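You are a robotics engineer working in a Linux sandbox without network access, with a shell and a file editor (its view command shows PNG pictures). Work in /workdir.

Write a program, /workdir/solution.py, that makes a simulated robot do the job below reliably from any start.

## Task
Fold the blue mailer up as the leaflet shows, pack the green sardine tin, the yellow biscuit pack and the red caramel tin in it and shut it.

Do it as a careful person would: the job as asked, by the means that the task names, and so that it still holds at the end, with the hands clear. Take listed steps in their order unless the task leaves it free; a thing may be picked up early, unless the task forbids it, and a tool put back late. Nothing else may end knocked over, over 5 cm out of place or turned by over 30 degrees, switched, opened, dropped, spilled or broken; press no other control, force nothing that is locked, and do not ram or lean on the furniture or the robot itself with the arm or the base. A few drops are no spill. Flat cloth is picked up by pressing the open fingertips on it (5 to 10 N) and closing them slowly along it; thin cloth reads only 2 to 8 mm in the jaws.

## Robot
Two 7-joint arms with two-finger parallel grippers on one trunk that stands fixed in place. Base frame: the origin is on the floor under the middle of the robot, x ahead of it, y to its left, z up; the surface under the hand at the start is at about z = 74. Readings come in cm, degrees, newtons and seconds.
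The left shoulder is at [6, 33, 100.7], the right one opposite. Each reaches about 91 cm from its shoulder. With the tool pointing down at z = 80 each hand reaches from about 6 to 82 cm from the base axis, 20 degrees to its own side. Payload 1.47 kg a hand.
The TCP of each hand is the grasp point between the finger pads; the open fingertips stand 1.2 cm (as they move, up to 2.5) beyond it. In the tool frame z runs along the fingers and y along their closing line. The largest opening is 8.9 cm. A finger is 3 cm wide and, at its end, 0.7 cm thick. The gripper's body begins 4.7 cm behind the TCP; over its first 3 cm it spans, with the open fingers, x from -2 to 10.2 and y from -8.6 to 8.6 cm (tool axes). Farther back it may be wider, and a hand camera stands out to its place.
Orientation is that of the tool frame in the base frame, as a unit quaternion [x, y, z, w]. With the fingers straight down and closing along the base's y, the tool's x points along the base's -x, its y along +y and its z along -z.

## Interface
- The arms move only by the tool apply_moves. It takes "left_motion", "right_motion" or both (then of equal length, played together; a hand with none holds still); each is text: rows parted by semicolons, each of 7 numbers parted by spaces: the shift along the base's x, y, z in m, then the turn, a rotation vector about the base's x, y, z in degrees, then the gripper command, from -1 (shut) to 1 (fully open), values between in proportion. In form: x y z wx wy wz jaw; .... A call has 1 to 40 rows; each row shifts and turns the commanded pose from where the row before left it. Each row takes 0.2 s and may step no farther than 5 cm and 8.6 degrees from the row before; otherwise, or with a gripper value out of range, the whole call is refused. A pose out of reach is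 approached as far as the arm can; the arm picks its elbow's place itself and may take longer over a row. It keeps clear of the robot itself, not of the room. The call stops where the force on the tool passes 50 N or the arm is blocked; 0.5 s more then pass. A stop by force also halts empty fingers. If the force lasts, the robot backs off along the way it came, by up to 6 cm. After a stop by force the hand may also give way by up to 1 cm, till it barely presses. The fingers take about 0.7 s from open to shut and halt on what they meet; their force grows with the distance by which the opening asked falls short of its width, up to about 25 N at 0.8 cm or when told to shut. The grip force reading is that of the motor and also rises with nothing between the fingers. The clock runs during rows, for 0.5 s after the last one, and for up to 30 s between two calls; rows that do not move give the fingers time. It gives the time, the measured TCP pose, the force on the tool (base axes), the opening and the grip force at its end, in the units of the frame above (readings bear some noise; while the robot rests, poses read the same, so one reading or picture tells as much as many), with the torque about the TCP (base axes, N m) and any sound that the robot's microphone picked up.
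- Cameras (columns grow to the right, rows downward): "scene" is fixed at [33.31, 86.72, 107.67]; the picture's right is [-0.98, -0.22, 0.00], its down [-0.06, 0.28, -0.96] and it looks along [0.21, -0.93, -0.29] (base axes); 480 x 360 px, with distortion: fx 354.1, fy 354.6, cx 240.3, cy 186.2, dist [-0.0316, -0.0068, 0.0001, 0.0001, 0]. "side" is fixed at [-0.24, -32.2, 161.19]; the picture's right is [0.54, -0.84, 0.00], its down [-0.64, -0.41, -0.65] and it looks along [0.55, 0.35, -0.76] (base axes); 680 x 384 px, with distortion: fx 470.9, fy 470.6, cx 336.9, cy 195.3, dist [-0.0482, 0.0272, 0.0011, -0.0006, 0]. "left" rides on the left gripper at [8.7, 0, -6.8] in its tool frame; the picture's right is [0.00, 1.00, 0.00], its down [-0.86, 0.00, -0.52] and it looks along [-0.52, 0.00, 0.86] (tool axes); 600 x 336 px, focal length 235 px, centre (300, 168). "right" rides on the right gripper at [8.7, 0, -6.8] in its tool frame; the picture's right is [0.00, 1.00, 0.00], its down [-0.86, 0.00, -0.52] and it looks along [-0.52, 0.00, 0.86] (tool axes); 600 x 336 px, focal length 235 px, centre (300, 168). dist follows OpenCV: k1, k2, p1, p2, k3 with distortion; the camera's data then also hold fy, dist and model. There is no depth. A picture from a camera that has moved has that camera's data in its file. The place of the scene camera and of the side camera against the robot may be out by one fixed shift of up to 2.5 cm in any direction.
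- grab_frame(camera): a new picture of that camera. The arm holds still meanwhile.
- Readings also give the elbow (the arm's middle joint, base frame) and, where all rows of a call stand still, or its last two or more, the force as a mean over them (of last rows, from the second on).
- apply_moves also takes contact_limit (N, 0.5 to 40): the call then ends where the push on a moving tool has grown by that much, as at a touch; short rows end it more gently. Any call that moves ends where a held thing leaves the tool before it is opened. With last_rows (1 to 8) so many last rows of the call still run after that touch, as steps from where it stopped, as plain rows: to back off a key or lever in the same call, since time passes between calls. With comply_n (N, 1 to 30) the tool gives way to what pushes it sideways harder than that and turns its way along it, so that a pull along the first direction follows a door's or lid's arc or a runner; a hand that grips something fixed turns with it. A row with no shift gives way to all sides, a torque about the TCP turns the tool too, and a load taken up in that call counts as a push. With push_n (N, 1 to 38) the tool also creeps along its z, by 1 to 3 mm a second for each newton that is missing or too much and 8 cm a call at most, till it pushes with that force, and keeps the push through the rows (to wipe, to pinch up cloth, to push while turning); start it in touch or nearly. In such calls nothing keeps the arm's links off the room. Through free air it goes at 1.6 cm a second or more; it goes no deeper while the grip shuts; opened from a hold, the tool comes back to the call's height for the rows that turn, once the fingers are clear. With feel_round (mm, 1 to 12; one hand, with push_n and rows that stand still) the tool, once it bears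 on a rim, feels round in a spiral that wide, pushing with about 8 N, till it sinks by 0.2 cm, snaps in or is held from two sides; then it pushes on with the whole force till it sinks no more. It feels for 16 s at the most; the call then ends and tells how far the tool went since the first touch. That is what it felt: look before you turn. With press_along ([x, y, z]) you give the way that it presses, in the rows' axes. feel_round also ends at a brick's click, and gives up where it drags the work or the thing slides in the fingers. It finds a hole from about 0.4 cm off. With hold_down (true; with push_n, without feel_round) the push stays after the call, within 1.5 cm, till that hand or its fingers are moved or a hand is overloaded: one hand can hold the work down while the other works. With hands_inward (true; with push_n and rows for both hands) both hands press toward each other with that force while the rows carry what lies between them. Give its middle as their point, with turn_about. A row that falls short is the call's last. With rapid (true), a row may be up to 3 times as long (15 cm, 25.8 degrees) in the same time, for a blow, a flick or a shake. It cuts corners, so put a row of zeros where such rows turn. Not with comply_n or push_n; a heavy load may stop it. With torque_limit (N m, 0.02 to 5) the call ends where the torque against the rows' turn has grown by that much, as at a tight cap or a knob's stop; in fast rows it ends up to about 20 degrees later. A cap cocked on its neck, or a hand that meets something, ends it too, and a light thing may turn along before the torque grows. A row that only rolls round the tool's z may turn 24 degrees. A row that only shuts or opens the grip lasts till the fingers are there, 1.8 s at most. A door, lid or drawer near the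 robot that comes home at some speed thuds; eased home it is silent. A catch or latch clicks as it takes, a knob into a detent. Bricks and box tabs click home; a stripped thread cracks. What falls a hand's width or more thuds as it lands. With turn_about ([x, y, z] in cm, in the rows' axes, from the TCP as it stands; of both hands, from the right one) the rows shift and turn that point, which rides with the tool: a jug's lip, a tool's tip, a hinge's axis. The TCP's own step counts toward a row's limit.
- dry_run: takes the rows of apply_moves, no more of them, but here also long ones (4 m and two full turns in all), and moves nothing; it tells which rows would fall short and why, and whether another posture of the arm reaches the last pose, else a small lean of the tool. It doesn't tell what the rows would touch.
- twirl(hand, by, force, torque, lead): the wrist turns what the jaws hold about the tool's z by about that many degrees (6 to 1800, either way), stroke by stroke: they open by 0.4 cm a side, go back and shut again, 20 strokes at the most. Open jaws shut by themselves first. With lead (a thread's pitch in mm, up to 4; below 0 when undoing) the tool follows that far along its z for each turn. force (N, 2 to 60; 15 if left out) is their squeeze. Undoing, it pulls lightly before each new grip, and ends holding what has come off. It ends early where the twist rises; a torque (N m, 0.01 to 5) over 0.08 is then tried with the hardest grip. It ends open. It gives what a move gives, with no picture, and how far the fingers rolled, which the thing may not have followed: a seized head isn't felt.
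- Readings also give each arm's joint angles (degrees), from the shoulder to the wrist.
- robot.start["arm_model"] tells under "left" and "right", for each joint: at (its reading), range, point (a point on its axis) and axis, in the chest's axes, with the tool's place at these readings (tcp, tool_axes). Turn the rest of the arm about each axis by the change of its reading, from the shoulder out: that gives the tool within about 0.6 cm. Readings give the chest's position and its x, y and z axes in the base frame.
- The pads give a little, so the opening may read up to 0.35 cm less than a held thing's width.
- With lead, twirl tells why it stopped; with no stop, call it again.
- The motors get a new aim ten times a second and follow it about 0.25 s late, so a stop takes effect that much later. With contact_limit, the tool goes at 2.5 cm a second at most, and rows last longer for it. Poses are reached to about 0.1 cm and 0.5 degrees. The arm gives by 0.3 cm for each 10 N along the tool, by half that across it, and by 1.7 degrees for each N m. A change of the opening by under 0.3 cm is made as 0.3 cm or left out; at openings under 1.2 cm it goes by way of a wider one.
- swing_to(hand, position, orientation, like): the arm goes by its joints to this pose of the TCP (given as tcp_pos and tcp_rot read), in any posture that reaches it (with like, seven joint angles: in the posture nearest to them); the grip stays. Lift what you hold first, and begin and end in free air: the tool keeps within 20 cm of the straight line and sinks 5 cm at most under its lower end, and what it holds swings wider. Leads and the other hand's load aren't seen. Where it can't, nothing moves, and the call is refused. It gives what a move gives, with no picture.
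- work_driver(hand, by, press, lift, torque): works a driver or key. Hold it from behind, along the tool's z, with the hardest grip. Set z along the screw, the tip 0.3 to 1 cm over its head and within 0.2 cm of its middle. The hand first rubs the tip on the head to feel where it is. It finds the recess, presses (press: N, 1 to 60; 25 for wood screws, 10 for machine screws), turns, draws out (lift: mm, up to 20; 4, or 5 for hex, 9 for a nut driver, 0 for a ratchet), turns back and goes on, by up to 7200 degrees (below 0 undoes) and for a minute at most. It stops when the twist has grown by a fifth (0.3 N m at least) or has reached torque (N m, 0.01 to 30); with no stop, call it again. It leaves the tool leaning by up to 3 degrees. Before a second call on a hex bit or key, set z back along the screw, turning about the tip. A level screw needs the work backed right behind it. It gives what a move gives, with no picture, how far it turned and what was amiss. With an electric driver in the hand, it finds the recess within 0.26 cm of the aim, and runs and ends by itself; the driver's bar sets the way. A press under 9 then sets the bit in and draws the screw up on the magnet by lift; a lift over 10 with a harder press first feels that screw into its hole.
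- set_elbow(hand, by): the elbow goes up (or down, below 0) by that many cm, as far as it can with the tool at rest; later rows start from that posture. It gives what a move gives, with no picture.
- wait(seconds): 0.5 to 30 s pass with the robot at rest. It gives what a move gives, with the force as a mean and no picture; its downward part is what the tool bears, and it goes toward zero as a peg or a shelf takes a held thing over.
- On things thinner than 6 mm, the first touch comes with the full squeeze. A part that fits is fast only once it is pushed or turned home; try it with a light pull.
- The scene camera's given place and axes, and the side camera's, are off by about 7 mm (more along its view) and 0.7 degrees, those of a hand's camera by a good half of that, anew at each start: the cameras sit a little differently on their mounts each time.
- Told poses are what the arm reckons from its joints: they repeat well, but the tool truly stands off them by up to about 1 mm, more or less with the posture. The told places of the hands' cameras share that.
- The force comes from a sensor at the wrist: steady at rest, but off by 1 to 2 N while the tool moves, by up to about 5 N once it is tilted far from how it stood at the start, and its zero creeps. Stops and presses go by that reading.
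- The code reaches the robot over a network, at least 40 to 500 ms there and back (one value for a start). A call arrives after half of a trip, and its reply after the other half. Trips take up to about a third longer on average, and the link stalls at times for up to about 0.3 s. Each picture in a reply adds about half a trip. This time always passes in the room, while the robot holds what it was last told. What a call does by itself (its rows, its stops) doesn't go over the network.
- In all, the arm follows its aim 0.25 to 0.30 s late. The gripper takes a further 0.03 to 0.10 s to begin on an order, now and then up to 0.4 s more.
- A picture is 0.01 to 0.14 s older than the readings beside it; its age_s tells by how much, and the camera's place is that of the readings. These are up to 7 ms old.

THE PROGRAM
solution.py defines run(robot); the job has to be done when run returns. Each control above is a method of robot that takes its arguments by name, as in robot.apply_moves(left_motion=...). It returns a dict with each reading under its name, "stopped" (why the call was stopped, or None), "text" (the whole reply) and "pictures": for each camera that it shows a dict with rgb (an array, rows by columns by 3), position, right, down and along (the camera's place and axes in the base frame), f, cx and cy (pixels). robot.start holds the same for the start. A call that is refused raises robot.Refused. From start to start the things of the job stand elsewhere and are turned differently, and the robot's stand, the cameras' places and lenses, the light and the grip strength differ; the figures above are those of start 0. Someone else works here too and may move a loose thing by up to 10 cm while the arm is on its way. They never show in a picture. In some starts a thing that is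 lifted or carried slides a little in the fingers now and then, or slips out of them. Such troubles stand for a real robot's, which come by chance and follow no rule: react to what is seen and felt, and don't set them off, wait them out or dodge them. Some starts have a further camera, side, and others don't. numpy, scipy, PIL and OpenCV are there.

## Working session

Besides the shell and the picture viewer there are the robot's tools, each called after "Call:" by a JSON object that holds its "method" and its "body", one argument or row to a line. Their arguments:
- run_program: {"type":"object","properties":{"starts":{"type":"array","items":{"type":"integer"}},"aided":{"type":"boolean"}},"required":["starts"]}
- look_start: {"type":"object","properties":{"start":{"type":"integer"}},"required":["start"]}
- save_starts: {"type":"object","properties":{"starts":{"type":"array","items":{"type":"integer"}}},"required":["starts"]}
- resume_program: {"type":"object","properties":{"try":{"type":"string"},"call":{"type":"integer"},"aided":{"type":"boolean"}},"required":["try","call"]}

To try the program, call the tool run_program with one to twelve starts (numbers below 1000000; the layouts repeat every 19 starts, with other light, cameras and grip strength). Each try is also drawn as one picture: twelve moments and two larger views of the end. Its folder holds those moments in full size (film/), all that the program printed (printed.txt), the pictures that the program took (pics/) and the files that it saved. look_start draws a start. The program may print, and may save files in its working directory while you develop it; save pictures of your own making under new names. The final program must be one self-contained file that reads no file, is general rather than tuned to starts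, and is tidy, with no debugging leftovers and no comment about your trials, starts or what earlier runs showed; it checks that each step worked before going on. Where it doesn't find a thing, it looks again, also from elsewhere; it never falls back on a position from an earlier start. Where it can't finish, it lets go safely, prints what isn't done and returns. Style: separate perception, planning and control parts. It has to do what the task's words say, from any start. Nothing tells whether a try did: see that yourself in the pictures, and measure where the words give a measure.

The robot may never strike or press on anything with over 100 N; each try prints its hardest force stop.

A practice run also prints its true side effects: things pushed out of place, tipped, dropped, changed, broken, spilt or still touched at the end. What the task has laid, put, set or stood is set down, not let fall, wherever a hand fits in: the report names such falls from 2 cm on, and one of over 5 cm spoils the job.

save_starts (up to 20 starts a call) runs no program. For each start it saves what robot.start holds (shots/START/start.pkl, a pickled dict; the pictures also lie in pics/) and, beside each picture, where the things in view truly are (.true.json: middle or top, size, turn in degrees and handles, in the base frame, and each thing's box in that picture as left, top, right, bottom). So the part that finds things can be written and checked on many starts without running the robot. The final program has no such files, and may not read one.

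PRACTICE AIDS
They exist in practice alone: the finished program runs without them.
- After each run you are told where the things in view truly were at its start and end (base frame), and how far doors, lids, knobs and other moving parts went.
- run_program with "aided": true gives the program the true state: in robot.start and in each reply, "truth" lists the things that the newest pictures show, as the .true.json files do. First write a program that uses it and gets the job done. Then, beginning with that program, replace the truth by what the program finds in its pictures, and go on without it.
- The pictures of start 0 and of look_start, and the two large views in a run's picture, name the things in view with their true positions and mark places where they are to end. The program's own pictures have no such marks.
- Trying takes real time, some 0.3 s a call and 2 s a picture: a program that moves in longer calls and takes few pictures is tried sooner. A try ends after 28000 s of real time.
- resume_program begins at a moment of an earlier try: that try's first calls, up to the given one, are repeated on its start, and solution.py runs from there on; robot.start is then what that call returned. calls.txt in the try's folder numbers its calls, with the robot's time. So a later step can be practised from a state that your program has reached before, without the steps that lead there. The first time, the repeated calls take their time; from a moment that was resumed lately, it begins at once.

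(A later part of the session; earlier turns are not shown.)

```bash
cd /workdir && wc -l src/*.py && cat src/0_geometry.py && cat src/1_perception.py
```

```text
  195 src/0_geometry.py
  320 src/1_perception.py
  286 src/2_poses.py
  300 src/3_planning.py
  259 src/4_control.py
  601 src/5_job.py
 1961 total
"""Folds the mailer up from its flat blank, packs the three goods in it and shuts it.

Lengths are in cm, angles in degrees and forces in N. The mailer's frame lies on the table under the middle of its
floor, with X towards the right wall and Y towards the lid.

Parts: geometry (the shapes of the things), perception (fits these shapes to pictures), planning (hand poses and
where the mailer should stand for each stage), control (moves the arms) and the job (its steps and their checks).
"""
import re
from collections import namedtuple
from contextlib import suppress
from copy import copy
from itertools import chain, islice, product

import cv2
import numpy as np
from scipy.spatial.transform import Rotation

# ======================================================================================================================
# Geometry
# ======================================================================================================================

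SIDES = {'left': -1, 'right': 1}
TABLE_HEIGHT = 74.0


def vec(*values):
    return np.array(values, float)


def unit(v):
    return np.asarray(v, float) / np.linalg.norm(v)


def sin(angle):
    return np.sin(np.radians(angle))


def cos(angle):
    return np.cos(np.radians(angle))


def wrap(angle, period=360):
    return (angle + period / 2) % period - period / 2


def heading(azimuth):
    return vec(cos(azimuth), sin(azimuth), 0)


def azimuth_of(v):
    return np.degrees(np.arctan2(v[1], v[0]))


def rot_x(angle):
    c, s = cos(angle), sin(angle)
    return vec((1, 0, 0), (0, c, -s), (0, s, c))


def rot_y(angle):
    c, s = cos(angle), sin(angle)
    return vec((c, 0, s), (0, 1, 0), (-s, 0, c))


def rot_z(angle):
    c, s = cos(angle), sin(angle)
    return vec((c, -s, 0), (s, c, 0), (0, 0, 1))


def rot(vector):
    """The rotation matrix of a rotation vector."""
    return cv2.Rodrigues(np.radians(vector, dtype=float))[0]


def rot_vector(matrix):
    return np.degrees(cv2.Rodrigues(np.ascontiguousarray(matrix))[0][:, 0])


UP = vec(0, 0, 1)

# A panel hangs on its parent at `origin`, turned by `turn` in the parent's plane. In its own frame x runs along that
# crease, y away from it and z out of the face that ends up inside. Outlines are convex.
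Panel = namedtuple('Panel', 'name parent origin turn outline')


class Shape:
    """A tree of flat panels of one colour. Its state is a dict of x, y, z, yaw and each crease's angle.

    A `sided` shape is the top of a thing whose sides show the same colour where they are lit.
    """

    def __init__(self, colour, panels, thickness, rise, sided=False):
        self.colour, self.panels, self.half, self.rise, self.sided = colour, panels, thickness / 2, rise, sided
        self.names = [panel.name for panel in panels]
        self.outlines = [cv2.convexHull(np.float32(panel.outline))[:, 0].astype(float) for panel in panels]
        owners, points, normals, self.bounds = [], [], [], []
        for index, outline in enumerate(self.outlines):
            edges = np.roll(outline, -1, 0) - outline
            outward = np.array([unit((dy, -dx)) for dx, dy in edges])
            self.bounds.append((outward, (outward * outline).sum(1)))
            for corner, edge, normal in zip(outline, edges, outward):
                count = max(1, round(np.linalg.norm(edge) / 0.7))
                points += [corner + edge * (k + 0.5) / count for k in range(count)]
                normals += [normal] * count
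                owners += [index] * count
        self.owners, self.points, self.normals = np.array(owners), np.array(points), np.array(normals)

    def frames(self, state):
        """The rotations and origins of all panels' mid-planes in the base frame."""
        rotations, origins = [rot_z(state['yaw'])], [vec(state['x'], state['y'], state['z'] + self.rise)]
        for panel in self.panels[1:]:
            parent = self.names.index(panel.parent)
            origins.append(origins[parent] + rotations[parent][:, :2] @ panel.origin)
            rotations.append(rotations[parent] @ rot_z(panel.turn) @ rot_x(state[panel.name]))
        return np.array(rotations), np.array(origins)

    def rim(self, state):
        """Points along all panels' outlines in the base frame."""
        rotations, origins = self.frames(state)
        return origins[self.owners] + np.einsum('nij,nj->ni', rotations[self.owners, :, :2], self.points)


def mirrored(points):
    return list(points) + [(-x, y) for x, y in points]


def mailer_panels():
    panels = [Panel('floor', None, None, 0, mirrored([(10.9, -6.65), (10.9, 6.65)])),
              Panel('front', 'floor', (0, -6.65), 180, mirrored([(10.5, -0.1), (10.5, 7.5)])),
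              Panel('back', 'floor', (0, 6.65), 0, mirrored([(10.5, -0.1), (10.5, 7.5)])),
              Panel('lid', 'back', (0, 7.5), 0, mirrored([(9.7, -0.1), (9.7, 12.95)])),
              Panel('tuck', 'lid', (0, 12.95), 0,
                    mirrored([(9.25, -0.1), (9.25, 4.9), (8.95, 5.85), (8.25, 6.6), (7.25, 6.9)]))]
    ear = [(0.3, 0), (7.3, 0), (7.03, 3.8), (5.68, 6.25), (0.8, 6.25), (0.3, 5.8)]
    wing = [(0.1, 0), (12.37, 0), (10.07, 6.58), (5.85, 6.58), (3.8, 5.32), (2.03, 3.72), (0.7, 1.85)]
    for side, m in SIDES.items():
        panels += [
            Panel(f'{side} front ear', 'front', (-m * 10.5, 0), m * 90, [(m * x, y) for x, y in ear]),
            Panel(f'{side} back ear', 'back', (m * 10.5, 0), -m * 90, [(-m * x, y) for x, y in ear]),
            Panel(f'{side} wing', 'lid', (m * 9.7, 0), -m * 90, [(-m * x, y) for x, y in wing]),
            Panel(f'{side} outer wall', 'floor', (m * 10.82, 0), -m * 90, mirrored([(6.8, -0.1), (6.8, 7.55)])),
            Panel(f'{side} wall top', f'{side} outer wall', (0, 7.51), 0, mirrored([(6.35, 0), (6.35, 0.69)])),
            Panel(f'{side} inner wall', f'{side} wall top', (0, 0.69), 0, mirrored([(6.35, 0), (6.05, 7.3)]))]
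    return panels


MAILER = Shape('blue', mailer_panels(), thickness=0.3, rise=0.15)
FLAT = dict.fromkeys(MAILER.names[1:], 0.0)
PLACE = ('x', 'y', 'yaw')
GOOD_HEIGHT, BOARD_HEIGHT, FLOOR_HEIGHT = 2.0, 1.0, 0.3


def top_face(colour, outline, sided=True):
    return Shape(colour, [Panel('top', None, None, 0, outline)], 0, GOOD_HEIGHT, sided)


# The shape of a good is the coloured part of its top. The z of its state is that of its foot.
Good = namedtuple('Good', 'name length width rounding shape')
SARDINES = Good('green sardine tin', 10.2, 5.6, 0.6, top_face('green', mirrored([(4.3, -2.3), (4.3, 2.3)]), sided=False))
BISCUITS = Good('yellow biscuit pack', 11.0, 5.0, 0.0, top_face('yellow', mirrored([(5.5, -2.5), (5.5, 2.5)])))
CARAMELS = Good('red caramel tin', 5.5, 5.5, 2.75, top_face('red', [2.75 * heading(a)[:2] for a in range(0, 360, 15)]))
GOODS = (SARDINES, BISCUITS, CARAMELS)


class Block(namedtuple('Block', 'x y yaw length width rounding top')):
    """A thing's footprint, a rectangle with round corners, and the height of its top."""

    def distance(self, points):
        """How far outside the footprint the points lie; below 0 inside it."""
        offsets = abs((points[..., :2] - (self.x, self.y)) @ rot_z(self.yaw)[:2, :2])
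        beyond = offsets - vec(self.length, self.width) / 2 + self.rounding
        return np.linalg.norm(np.maximum(beyond, 0), axis=-1) + np.minimum(beyond.max(-1), 0) - self.rounding

    def outline(self):
        core = vec(self.length, self.width) / 2 - self.rounding
        points = [core * (along, across) + self.rounding * unit(way)
                  for along, across in product(np.linspace(-1, 1, 11), (-1, 1))
                  for way in ([(0, across)] if abs(along) < 1 else [(0, across), (along, across), (along, 0)])]
        return vec(*points) @ rot_z(-self.yaw)[:2, :2] + (self.x, self.y)


def footprint(good, state):
    return Block(state['x'], state['y'], state['yaw'], good.length, good.width, good.rounding, state['z'] + GOOD_HEIGHT)


def place_of(state):
    return vec(state['x'], state['y'], state['z'])


def relative(state, mailer):
    """A thing's state in the mailer's frame."""
    x, y, z = (place_of(state) - place_of(mailer)) @ rot_z(mailer['yaw'])
    return dict(x=x, y=y, z=z, yaw=state['yaw'] - mailer['yaw'])


# ======================================================================================================================
# Perception
# ======================================================================================================================

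# For each colour: the contrast that shows it, as (more, less) of the channels; the ratio of their difference to their
# sum at which a pixel is undecided; and how far from that ratio it is sure.
COLOURS = {'blue': (lambda r, g, b: (b, r), 0.06, 0.2),
           'red': (lambda r, g, b: (r, g), 0.33, 0.1),
           'green': (lambda r, g, b: (g, np.maximum(r, b)), 0.02, 0.07),
           'yellow': (lambda r, g, b: (np.minimum(g, r), b), 0.38, 0.08)}

Fit = namedtuple('Fit', 'state support share')


class View:
    """A picture with its camera. `mount` corrects the told camera by a shift and a turn in its own axes."""

    def __init__(self, picture, mount=np.zeros(6)):
        self.rgb = cv2.GaussianBlur(np.float32(picture['rgb']), (0, 0), 0.7)
        self.size = vec(*self.rgb.shape[1::-1])
        self.focal, self.centre = picture['f'], vec(picture['cx'], picture['cy']) - 0.5
        self.told_position = vec(*picture['position'])
        self.told_axes = vec(picture['right'], picture['down'], picture['along'])
        self.maps, self.strictness = {}, 0
        self.set_mount(mount)

    def stricter(self, by):
        """The same view, asking for that much purer colours."""
        view = copy(self)
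        view.maps, view.strictness = {}, by
        return view

    def set_mount(self, mount):
        self.mount = mount
        self.position = self.told_position + mount[:3] @ self.told_axes
        self.axes = rot(mount[3:]) @ self.told_axes

    def in_camera(self, points):
        return (points - self.position) @ self.axes.T

    def pixels_of(self, seen):
        return self.centre + self.focal * seen[..., :2] / np.maximum(seen[..., 2:], 1e-3)

    def project(self, points):
        return self.pixels_of(self.in_camera(points))

    def on_plane(self, pixels, height):
        """Where the rays through these pixels meet a level plane."""
        rays = np.c_[(pixels - self.centre) / self.focal, np.ones(len(pixels))] @ self.axes
        return self.position + rays * (height - self.position[2]) / np.minimum(rays[:, 2:], -1e-3)

    def shows(self, pixels, border=0):
        return ((pixels >= border) & (pixels <= self.size - 1 - border)).all(-1)

    def colour(self, name):
        """Two maps of a colour: a vote from -1 (not it) to 1 (it), and its contrast, which mixes linearly."""
        if name not in self.maps:
            channels, undecided, sure = COLOURS[name]
            more, less = channels(*cv2.split(self.rgb))
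            contrast = more - less - (undecided + self.strictness) * (more + less + 12)
            if name != 'blue':
                contrast = cv2.morphologyEx(contrast, cv2.MORPH_CLOSE, np.ones((5, 5), np.uint8))
            self.maps[name] = np.clip(contrast / (more + less + 12) / sure, -1, 1), contrast
        return self.maps[name]


def sample(image, pixels):
    return cv2.remap(image, np.float32(pixels), None, cv2.INTER_LINEAR)


def clip_near(polygon, near=2.0):
    """The part of a polygon (camera axes) that lies in front of the camera."""
    if polygon[:, 2].min() >= near:
        return polygon
    kept = []
    for a, b in zip(polygon, np.roll(polygon, -1, 0)):
        if a[2] >= near:
            kept.append(a)
        if (a[2] >= near) != (b[2] >= near):
            kept.append(a + (b - a) * (near - a[2]) / (b[2] - a[2]))
    return np.array(kept)


def silhouette(shape, state, view):
    """The pixels that the shape covers in its own colour."""
    mask = np.zeros(view.rgb.shape[:2], np.uint8)
    for R, origin, outline in zip(*shape.frames(state), shape.outlines):
        lift = R[:, 2] * shape.half * np.sign((view.position - origin) @ R[:, 2])
        seen = clip_near(view.in_camera(origin + lift + outline @ R[:, :2].T))
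        if len(seen) > 2:
            cv2.fillConvexPoly(mask, cv2.convexHull(np.int32(16 * view.pixels_of(seen))), 1, shift=4)
    return mask


def agreement(shape, state, views):
    """The sum of the colour's votes over all pixels that the shape covers."""
    total = 0.0
    for view in views:
        mask = silhouette(shape, state, view)
        total += cv2.mean(view.colour(shape.colour)[0], mask)[0] * cv2.countNonZero(mask)
    return total


def climb(shape, state, views, steps=(4, 2, 1, 0.5)):
    """Shifts and turns the shape for as long as it covers its colour better."""
    best = agreement(shape, state, views)
    for step in steps:
        before = None
        while best != before:
            before = best
            for (key, scale), sign in product((('x', 1), ('y', 1), ('yaw', 2.5)), (1, -1)):
                moved = {**state, key: state[key] + sign * scale * step}
                score = agreement(shape, moved, views)
                if score > best:
                    state, best = moved, score
    return best, state


def scan_crease(state, views, crease, angles):
    """The crease's angle that explains the pictures best; where they leave it open, the one nearest the expected."""
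    def merit(angle):
        return agreement(MAILER, {**state, crease: angle}, views) - 2 * abs(angle - state[crease])
    return {**state, crease: float(max(angles, key=merit))}


def first_hits(shape, state, eye, targets, skip):
    """How far each ray from the eye gets before it meets a panel, in parts of the way to its target."""
    rays, nearest = targets - eye, np.full(len(targets), np.inf)
    for index, (R, origin, (outward, limits)) in enumerate(zip(*shape.frames(state), shape.bounds)):
        start, way = (eye - origin) @ R, rays @ R
        part = -start[2] / (way[:, 2] + 1e-12)
        inside = ((start[:2] + part[:, None] * way[:, :2]) @ outward.T <= limits).all(1)
        nearest = np.where(inside & (part > 0) & (skip != index), np.minimum(nearest, part), nearest)
    return nearest


class Contour:
    """The points of a shape's outline that a view should show against another colour, and where it does."""

    def __init__(self, shape, state, view, reach):
        self.shape, self.view = shape, view
        rotations, origins = (part[shape.owners] for part in shape.frames(state))
        middle = shape.rim(state)
        normal = rotations[:, :, 2]
        outward = np.einsum('nij,nj->ni', rotations[:, :, :2], shape.normals)
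        self.lift = np.sign(((view.position - middle) * normal).sum(1)) * shape.half
        edge = middle + normal * self.lift[:, None]
        pixels = view.project(edge)
        tangent = view.project(edge + 0.1 * np.cross(normal, outward)) - pixels
        across = tangent[:, ::-1] * (1, -1) / (np.linalg.norm(tangent, axis=1, keepdims=True) + 1e-9)
        spread = ((view.project(edge + 0.1 * outward) - pixels) * across).sum(1)
        across *= np.sign(spread)[:, None]
        usable = view.shows(pixels, 4) & (view.in_camera(edge)[:, 2] > 3) & (abs(spread) > 0.1)
        usable &= sample(silhouette(shape, state, view), (pixels + 2.5 * across)[None])[0] == 0
        usable &= first_hits(shape, state, view.position, middle - 0.2 * outward, shape.owners) > 0.98
        if shape.sided and reach > 3:
            usable &= ((view.position - middle) * outward).sum(1) < 0
        self.chosen = np.flatnonzero(usable)
        self.expected = len(self.chosen)
        self.across, self.found = across[usable], pixels[usable]
        if self.expected:
            self.search(reach)

    def search(self, reach):
        """Moves each point along its normal to the nearest place where the colour ends, or drops it."""
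        offsets = np.arange(-reach - 3, reach + 3.5, 0.5)
        lines = self.found[:, None] + offsets[:, None] * self.across[:, None]
        votes, contrast = (sample(image, lines) for image in self.view.colour(self.shape.colour))
        votes[~self.view.shows(lines)] = np.nan
        step = np.nan_to_num(np.minimum(votes[:, :-12], votes[:, 2:-10]) - votes[:, 10:-2], nan=-2)
        best = np.argmax(np.minimum(step, 1.5) - 0.02 * abs(offsets[6:-6]), 1)
        rows = np.arange(len(best))
        window = contrast[rows[:, None], best[:, None] + np.arange(13)]
        slopes = np.maximum(window[:, :-1] - window[:, 1:], 0) ** 2 + 1e-6
        offset = offsets[best] + slopes @ (np.arange(12) + 0.5) / 2 / slopes.sum(1)
        clear = (step[rows, best] > 1.25) & (votes[rows, best + 2] > 0.4)
        self.chosen, self.across = self.chosen[clear], self.across[clear]
        self.found = self.found[clear] + offset[clear, None] * self.across

    def misses(self, rotations, origins):
        """How many pixels the outline is off at each point."""
        owners = self.shape.owners[self.chosen]
        local = np.c_[self.shape.points[self.chosen], self.lift[self.chosen]]
        edge = origins[owners] + np.einsum('nij,nj->ni', rotations[owners], local)
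        return ((self.view.project(edge) - self.found) * self.across).sum(1)


def refine(shape, state, views, spreads, cameras=()):
    """Fits the outline to the colour's edges. `spreads` tells which values are free, and how uncertain.

    `cameras` holds groups of the views, for each of which a common mount is fitted and set as well.
    """
    keys = list(spreads)
    prior = vec(*(state[key] for key in keys), *[0] * 6 * len(cameras))
    spread = vec(*spreads.values(), *[0.4] * 6 * len(cameras))

    def unpack(values):
        for group, mount in zip(cameras, values[len(keys):].reshape(-1, 6)):
            for view in group:
                view.set_mount(mount)
        return {**state, **dict(zip(keys, values.tolist()))}

    def misses(values):
        frames = shape.frames(unpack(values))
        return np.concatenate([contour.misses(*frames) for contour in contours])

    values = prior
    for reach, scale in ((12, 5), (8, 3), (5, 1.5), (3, 0.8), (3, 0.8)):
        contours = [Contour(shape, unpack(values), view, reach) for view in views]
        off = misses(values)
        slopes = np.array([(misses(values + nudge) - off) / 0.01 for nudge in 0.01 * np.eye(len(values))]).T
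        change = np.zeros(len(values))
        for _ in range(4):
            weights = 0.5 / (scale ** 2 + (off + slopes @ change) ** 2)
            change = np.linalg.solve((slopes.T * weights) @ slopes + np.diag(spread ** -2),
                                     (prior - values) / spread ** 2 - (slopes.T * weights) @ off)
        values = values + change
    support = int((abs(misses(values)) < 1.5).sum())
    return Fit(unpack(values), support, support / max(1, sum(c.expected for c in contours)))


def table_map(view, image, xs, ys, height):
    """An image of the view resampled onto the table's plane, rows along x; nan where the view doesn't reach."""
    seen = view.in_camera(np.stack(np.broadcast_arrays(xs[:, None], ys[None], height), -1))
    pixels = view.pixels_of(seen)
    return np.where(view.shows(pixels) & (seen[..., 2] > 1), sample(image, pixels), np.nan)


def find_mailer(views, state, sweep):
    """Searches the whole table for the mailer, folded as in `state` and turned from it by up to `sweep`.

    Gives its rough state, or None.
    """
    xs, ys = np.arange(12.0, 90), np.arange(-70.0, 80)
    votes = np.nansum([table_map(view, view.colour('blue')[0], xs, ys, state['z']) for view in views], 0)
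    count, _, stats, centres = cv2.connectedComponentsWithStats(np.uint8(votes > 0.5))
    if count < 2 or stats[1:, cv2.CC_STAT_AREA].max() < 100:
        return None
    column, row = centres[1 + stats[1:, cv2.CC_STAT_AREA].argmax()]
    seeds = [{**state, 'x': xs[0] + row, 'y': ys[0] + column, 'yaw': state['yaw'] + turn}
             for turn in range(-sweep, sweep + 1, 30)]
    best = max((climb(MAILER, seed, views, (4, 2)) for seed in seeds), key=lambda result: result[0])
    return climb(MAILER, best[1], views, (1, 0.5))[1]


def track_mailer(views, state, doubts):
    """Fits the mailer to the views, beginning with the expected state. The creases in doubt may be at any angle."""
    def fitted(state):
        off_the_table = MAILER.frames(state)[0][:, 2, 2] < 0.999
        spreads = {name: 4 for name, raised in zip(MAILER.names, off_the_table) if raised}
        return refine(MAILER, state, views, {**spreads, **dict.fromkeys(doubts, 10), 'x': 1, 'y': 1, 'yaw': 3})

    def scanned(state):
        for crease in doubts * min(2, len(doubts)):
            state = scan_crease(state, views, crease, np.arange(0, 104, 4))
        return state

    fits = [fitted(scanned(state))]
    if doubts and fits[0].share < 0.6:
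        fits.append(fitted(state))
    if max(fit.share for fit in fits) < 0.6:
        fits.append(fitted(scanned(climb(MAILER, state, views)[1])))
    return max(fits, key=lambda fit: fit.support)


def blobs_like(shape, view, height):
    """Rough states for the patches of the shape's colour that have about its size."""
    size = np.sort(np.ptp(shape.outlines[0], axis=0))
    blobs = cv2.findContours(np.uint8(view.colour(shape.colour)[0] > 0), cv2.RETR_EXTERNAL, cv2.CHAIN_APPROX_SIMPLE)[0]
    for blob in sorted(blobs, key=cv2.contourArea, reverse=True)[:6]:
        corners = view.on_plane(blob[:, 0], height + shape.rise)[:, :2]
        (x, y), sides, angle = cv2.minAreaRect(np.float32(corners))
        if (0.6 * size < np.sort(sides)).all() and (np.sort(sides) < 1.3 * size + 3).all() and np.hypot(x, y) < 95:
            yield dict(x=x, y=y, z=height, yaw=angle if sides[0] > sides[1] else angle + 90)


def find_good(good, view, heights, expected=None):
    """Searches a view for a good whose foot is at one of these heights. Gives its state, or None."""
    shape, fits = good.shape, []
    for variant in map(view.stricter, (0, -0.07, 0.07, -0.13)):
        seeds = [seed for z in heights for seed in blobs_like(shape, variant, z)]
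        for seed in seeds + [{**expected, 'z': z} for z in heights if expected]:
            seed = climb(shape, seed, [variant], (1, 0.5, 0.25))[1]
            fit = refine(shape, seed, [variant], dict(x=2, y=2, yaw=10))
            filled = agreement(shape, fit.state, [variant]) > 0.25 * silhouette(shape, fit.state, variant).sum()
            if filled and fit.share > 0.4 and fit.support > 0.3 * len(shape.points):
                fits.append(fit)
        if any(fit.share > 0.7 for fit in fits):
            break
    return max(fits, key=lambda fit: fit.support).state if fits else None


def find_table_edge(views, state):
    """The x of the table's front edge: the line across the pictures from which on they show bright wood."""
    xs, ys = np.arange(12, state['x'] - 3, 0.25), state['y'] + np.arange(-45.0, 46)
    steps = []
    for view in views:
        blue = view.colour('blue')
        near_blue = cv2.dilate(np.uint8(blue[0] > 0), np.ones((5, 5), np.uint8)) > 0
        wood = np.where(near_blue, np.nan, np.log(np.maximum(view.rgb[..., 0] - view.rgb[..., 2], 0) + 10))
        strip = table_map(view, np.float32(wood), xs, ys, state['z'])
        steps.append(strip[6:] - strip[:-6])
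    steps = np.concatenate(steps, 1)
    merit = np.nansum(np.clip(steps, -0.6, 0.6), 1) / (np.isfinite(steps).sum(1) + 20)
    return xs[3 + merit.argmax()] if merit.max() > 0.15 else None


def find_bare_depth(views, state, known):
    """The x up to which the table is bare wood, from a known x on, across the stretch that the mailer works in."""
    xs, ys = np.arange(known, known + 12, 0.5), np.arange(5.0, 55)
    bare = np.zeros((len(xs), len(ys)), bool)
    for view in views:
        red, _, blue = cv2.split(view.rgb)
        warmth = (red - blue) / (red + blue + 12)
        around = table_map(view, warmth, np.arange(known - 40, known), ys, state['z'])
        if (around > 0.05).sum() > 50:
            bare |= table_map(view, warmth, xs, ys, state['z']) > 0.7 * np.median(around[around > 0.05])
    return next((x for x, row in zip(xs, bare) if (~row).sum() > 2), xs[-1])
```

```bash
cd /workdir && cat src/2_poses.py
```

```text
# ======================================================================================================================
# Planning: hand poses. They are given for the right hand in the mailer's frame; the left hand takes their mirror image.
# ======================================================================================================================

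Pose = namedtuple('Pose', 'position rotation width')
OPEN = 8.87
FINGER = 0.65
X, Y = vec(1, 0, 0), vec(0, 1, 0)
GATE = vec(26, -10, 22)
LID_CREASE = vec(0, 6.65, 7.65)


class Frame:
    """The mailer's frame as one hand uses it."""

    def __init__(self, state, side):
        self.origin = place_of(state)
        self.axes = rot_z(state['yaw']) * (SIDES[side], 1, 1)
        self.flip = (1, SIDES[side], 1)

    def to_base(self, pose):
        return Pose(self.origin + self.axes @ pose.position, self.axes @ pose.rotation * self.flip, pose.width)

    def to_local(self, pose):
        return Pose((pose.position - self.origin) @ self.axes, self.axes.T @ pose.rotation * self.flip, pose.width)


def tip_length(width):
    """How far the fingertips stand beyond the TCP at this opening."""
    return np.sqrt(5.5 ** 2 - (width / 2 - 0.9) ** 2) - 2.99


def tips_of(pose):
    return pose.position + pose.rotation[:, 2] * tip_length(pose.width)


def downward(camera, lean=0, towards=0):
    """The fingers down, the camera at this azimuth, the hand leaning towards another."""
    return rot(lean * heading(towards + 90)) @ rot_z(camera - 180) @ np.diag([-1.0, 1.0, -1.0])


def fingers_at(point, rotation, width=0.0, pad=None, inset=(0, 0)):
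    """The pose with the middle between the fingertips at a point.

    With `pad`, a direction, the tip of the finger on that side is there instead, or the spot `inset` across and up it.
    """
    offset = vec(0, 0, tip_length(width) - inset[1])
    if pad is not None:
        offset[1] = np.sign(rotation[:, 1] @ pad) * (width / 2 + inset[0])
    return Pose(vec(*point) - rotation @ offset, rotation, width)


def shifted(pose, by, width=None):
    return Pose(pose.position + by, pose.rotation, pose.width if width is None else width)


def over_box(x, y, z, width=0.0):
    """The attitude in which a hand fits into the box: the jaws across it, the camera over the front wall."""
    return fingers_at((x, y, z), downward(270), width)


def at_gate(pose):
    """The same attitude at the spot beside the mailer where a hand is free to turn."""
    return fingers_at(GATE, pose.rotation, pose.width)


def lookouts():
    return [fingers_at(point, downward(camera), OPEN) for point, camera in (
        ((22, -8, 26), 285), ((22, -8, 26), 255), ((26, -4, 26), 0), ((16, -10, 30), 255), ((30, -8, 20), 340))]


def floor_press(stage):
    """Fingers over the blank, ready to press it on the table without being in the other hand's way."""
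    return {'drag': fingers_at((14.6, 0, 1.5), downward(180), OPEN),
            'front': fingers_at((0, 3, 1.5), downward(90, 35)),
            'back': fingers_at((3, 0, 1.5), downward(180, 25)),
            'side': fingers_at((22.5, 0, 1.5), downward(0), OPEN)}[stage]


# A flat panel is pried up by a pad that presses on its free edge and follows the arc round its crease.
Pry = namedtuple('Pry', 'edge normal away radius angles push camera width lean')
PRY_FRONT = Pry(vec(6.5, -14.15, 0), 270, 270, 7.5, (0, 4, 8, 12, 16, 20, 25, 30, 35), 11, 0, OPEN, 3)
PRY_BACK = Pry(vec(12, 25.85, 0), 71.6, 90, 19.2, (0, 3, 7, 12, 18, 25, 33, 42), 6, 161.6, OPEN, 3)
PRY_SIDE = Pry(vec(26.35, 0, 0), 0, 0, 7.7, (0, 6, 13, 20, 28, 37, 47, 58), 8, 270, 7.0, 4)


def pry_turn(pry, angle):
    return rot(angle * heading(pry.away - 90))


def pry_pose(pry, angle, depth, height):
    """The pad `depth` into the edge of the panel at this angle."""
    arm, normal = pry.radius * heading(pry.away), heading(pry.normal)
    point = pry.edge - arm + pry_turn(pry, angle) @ (arm - depth * normal) + height * UP
    return fingers_at(point, downward(pry.camera, pry.lean, pry.normal), pry.width, pad=normal)


def pry_outline(pry):
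    return [pry_pose(pry, 0, -0.7, 12), pry_pose(pry, 0, -0.7, 0), pry_pose(pry, pry.angles[-1], 0, 0)]


def front_push(angle):
    """The outer fingertip behind the front wall. While that is low, its edge rides up the pad ahead of this angle."""
    radius, lean = np.interp(angle, (4, 9, 65), (6.9, 6.35, 4.75)), np.interp(angle, (55, 100), (20, 0))
    point = vec(6.5, -6.65, 0.15) + rot_x(-angle) @ (0, -radius, -0.15)
    return fingers_at(point, downward(0, lean, 270), 5, pad=-Y)


def front_fold(top):
    """The way under the pried front wall, the sweep that folds it to `top`, and the way out."""
    entry = [fingers_at((6.5, -15.3, z), downward(0, 20, 270), 5, pad=-Y) for z in (4, 0.45)]
    arc = [front_push(angle) for angle in (4, *np.linspace(9, top, 20))]
    return entry, arc, [front_push(angle) for angle in (125, 105, 85, 70)] + [shifted(front_push(70), 9 * UP)]


def front_hold(angle=90):
    """Open jaws come down over the front wall, which stands at about this angle, and shut on it upright."""
    over = -6.65 - 6 * cos(angle)
    return [fingers_at((6.5, y, z), downward(0), width) for y, z, width in (
        (over, 14, 5.5), (over, 4.95, 5.5), (-6.65, 4.95, 2.5), (-6.65, 4.95, 0))]


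def lid_shovel(angle, x=12.6):
    """From the side, the lower finger under the lid's wing while back wall and lid stand at this angle."""
    along, normal = vec(0, cos(angle), sin(angle)), vec(0, -sin(angle), cos(angle))
    dip, skew = np.interp(angle, (0, 60), (36, 0)), np.interp(angle, (0, 80), (0, 28))
    z = -(cos(dip) * (cos(skew) * X + sin(skew) * along) + sin(dip) * normal)
    y = unit(normal - (normal @ z) * z)
    point = vec(x, 6.65, 0.15) + 16.5 * along + np.interp(angle, (0, 30), (0.8, -0.15)) * normal
    return fingers_at(point, np.c_[np.cross(y, z), y, z], np.interp(angle, (20, 70), (OPEN, 1.6)), pad=-normal)


EAR_ATTITUDE = downward(270, 55)


def ear_push(end, angle, radius, height=1.7, gap=0.0):
    """Shut fingers behind the front (end -1) or back (+1) ear at this angle."""
    along, behind = vec(cos(angle), -end * sin(angle), 0), vec(sin(angle), end * cos(angle), 0)
    stand_off = 0.15 + gap + 0.37 * abs(behind[0]) + 1.6 * abs(behind[1])
    return fingers_at(vec(10.5, 7.15 if end > 0 else -6.65, height) + radius * along + stand_off * behind, EAR_ATTITUDE)


def ear_fold(end, top):
    """The way to the ear, the arc that folds it to `top` and the way out."""
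    behind = ear_push(end, 0, 4.3, gap=2)
    entry = [shifted(behind, 12 * UP), behind] if end < 0 else [
        fingers_at((19.5, 0, 2.5), EAR_ATTITUDE), ear_push(end, 0, 9, 2.5, 2), behind]
    arc = [ear_push(end, a, np.interp(a, (80, 135), (4.3, 4.9))) for a in np.linspace(0, top, 13)]
    return entry, arc, [arc[-3], arc[-5], fingers_at((15, 2 * end, 2), EAR_ATTITUDE)]


def in_section(angle):
    """A direction in the upright plane through both side walls."""
    return vec(cos(angle), 0, sin(angle))


def side_raise():
    """One finger goes under the pried side, lifts it up and lets it back part way."""
    def under(outer, inner, radius, lean):
        point = (vec(10.82, 0, 0.15) + 8.2 * in_section(outer) + radius * in_section(outer + inner)
                 + 0.15 * in_section(outer + inner - 90))
        return fingers_at(point, downward(270, lean), 5, pad=X)
    entry = [under(0, 30, 10.5, 15), under(0, 5, 8.6, 25)]
    lift = [under(0, 7, 6.8, 25), under(0, 18, 5.7, 25), under(0, 35, 4.8, 25)]
    lift += [under(angle, 40, 4.3, np.interp(angle, (15, 40), (25, 0))) for angle in range(10, 81, 10)]
    return entry, lift, [under(60, 30, 5, 0), fingers_at((18, 0, 18), downward(270), 5)]


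def wall_push(outer, inner, radius, lean, width):
    """The leading fingertip on the inner wall; `inner` is that wall's angle against the outer one."""
    behind = in_section(outer + inner - 90)
    point = (vec(10.82, 0, 0.15) + 7.51 * in_section(outer) + 0.69 * in_section(outer + inner / 4)
             + radius * in_section(outer + inner) + 0.15 * behind)
    by_its_back = in_section(180 - lean) @ behind < 0
    return fingers_at(point, downward(270, lean), width, pad=-X, inset=(FINGER * by_its_back, 0))


def side_roll():
    """The way behind the raised side and the roll over the ears.

    The fingertip keeps sliding towards the inner wall's crease. Its friction then bends that crease and not the one
    before the wall's top, so that the tabs swing in clear of the floor.
    """
    entry = [fingers_at((28, 0, z), downward(270, 20)) for z in (17, 4.5)]
    roll = [wall_push(a, np.interp(a, (30, 80), (20, 38)), 6.3, 20, np.interp(a, (45, 90), (0, OPEN)))
            for a in range(10, 91, 10)]
    for a in range(50, 171, 10):
        radius, lean = np.interp(a, (40, 90, 150, 170), (6.3, 5.3, 4.4, 3.9)), np.interp(a, (90, 140), (20, 0))
        width = (1 + radius * sin(a) + np.interp(a, (70, 90, 125), (5, 1.8, 0))) / cos(lean)
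        roll.append(wall_push(np.interp(a, (90, 100), (91, 90)), a, radius, lean, min(OPEN, width)))
    return entry, roll


def round_wall(height, width):
    """The jaws round the middle of the double side wall, their tips at this height."""
    return over_box(10.45, 0, height, width)


def ear_press(angle, above=0.0):
    """A fingertip on the top edge of the back ear while the back wall stands at this angle."""
    point = (10.9, 3.07 - 3.2 * sin(angle) + 7.15 * cos(angle), 0.15 + 7 * sin(angle) + 3.2 * cos(angle) + above)
    return fingers_at(point, downward(0), 6.5)


def wall_hold():
    """Open jaws come down over the finished side wall and shut on it."""
    return [over_box(10.47, -2.5, z, width) for z, width in ((14, 4), (4.2, 4), (4.2, 0))]


def wing_push(angle, radius, gap=0.0, above=0.0):
    """Shut fingers, nearly upright, behind the wing of the standing lid."""
    along, behind = vec(cos(angle), -sin(angle), 0), vec(sin(angle), cos(angle), 0)
    R = rot_x(np.interp(angle, (20, 130), (0, 32))) @ downward(270, 12)
    stand_off = 0.15 + gap + 1.6 * abs(behind @ R[:, 0]) + FINGER * abs(behind @ R[:, 1])
    return fingers_at(vec(9.7, 6.85, 13.4 + above) + radius * along + stand_off * behind, R)


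def wing_fold(top):
    entry = [fingers_at((21, 0, 23), downward(270, 12)), wing_push(0, 6.5, 2.5, 9), wing_push(0, 5.2, 2.5)]
    arc = [wing_push(a, np.interp(a, (0, 60, 150), (5.2, 4.6, 5.0))) for a in np.linspace(0, top, 19)]
    return entry, arc, arc[-2:9:-2] + [wing_push(85, 4.5, 2), wing_push(70, 4.5, 8, 6)]


def along_lid(angle):
    return vec(0, -sin(angle), cos(angle))


def off_lid(angle):
    return vec(0, cos(angle), sin(angle))


def tuck_fork(angle, roll, width, x=6.0):
    """From the side, the jaws as a fork round the tuck flap of the standing lid."""
    across = -along_lid(roll)
    point = LID_CREASE + vec(x, 0.15, 12.95) + 4 * along_lid(angle)
    return fingers_at(point, np.c_[across, np.cross(-X, across), -X], width)


def tuck_fold(top):
    arc = [tuck_fork(a, a + 17, 1.3) for a in np.linspace(13, top, 14)]
    entry = [tuck_fork(0, 30, 4.5, 22), tuck_fork(0, 30, 4.5)]
    return entry, arc, arc[-2:6:-1] + [tuck_fork(58, 62, 4), tuck_fork(58, 62, 4), tuck_fork(58, 62, 4, 22)]


def straddle(lid, tuck, lean, slack):
    """From above, one fingertip on the tuck flap and the other on the lid."""
    edge = LID_CREASE + 12.95 * along_lid(lid)
    front = edge + 3.8 * along_lid(lid + tuck) + 0.15 * off_lid(lid + tuck)
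    rearward = rot_x(lean) @ Y
    to_lid = (0.15 - (front - LID_CREASE) @ off_lid(lid)) / (rearward @ off_lid(lid))
    width = min(OPEN, max(to_lid, (edge - front) @ rearward + 0.3) + slack)
    return fingers_at(front, rot_x(lean) @ downward(0), width, pad=-rearward)


def lid_press(angle, lean=0, width=OPEN):
    point = LID_CREASE + 7.2 * along_lid(angle) + 0.15 * off_lid(angle)
    return fingers_at(point, rot_x(lean) @ downward(0), width, pad=Y)


def lid_shut(start=0):
    """The way over the lid, the swing that steers the tuck flap in behind the front wall, and the press home."""
    swing = [straddle(max(lid, start), *stage) for lid, *stage in (
        (0, 25, 0, 4), (0, 55, 0, 2.8), (2, 70, 0, 2), (5, 85, 0, 1.6), (10, 98, 0, 1), (20, 108, 0, 0.3),
        (30, 116, 0, 0), (40, 121, 3, 0), (50, 121, 8, 0), (56, 120, 11, 0), (62, 117, 14, 0), (68, 108, 17, 0))]
    entry = [fingers_at((18, -3, 29), downward(0), 7), shifted(swing[0], 5 * UP), swing[0]]
    return entry, swing[1:], [lid_press(69, 8, 7.5)] + [lid_press(angle) for angle in (70, 76, 82, 87, 90, 92)]


def wall_press(lean=27):
    """Both fingertips on their way to the outer edge of the side wall's top, the hand leaning out of the lid's way."""
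    return [fingers_at(point, downward(0, lean), 8) for point in ((15.7, -0.5, 13.8), (11.7, -0.5, 8.8))]


def lid_lookout():
    """Before the standing lid, from where both wings are seen against the table."""
    return over_box(0, -3.5, 17)


def hand_corners(pose):
    """The outermost points of the fingers and of the gripper's body."""
    half = pose.width / 2
    corners = [(x, side * y, z) for side in (-1, 0, 1) for xs, y, z in (
        ((-1.5, 1.5), half + FINGER, tip_length(pose.width)), ((-2, 4, 10.2), half + 4.2, -4.7)) for x in xs]
    return pose.position + vec(*corners) @ pose.rotation.T
```

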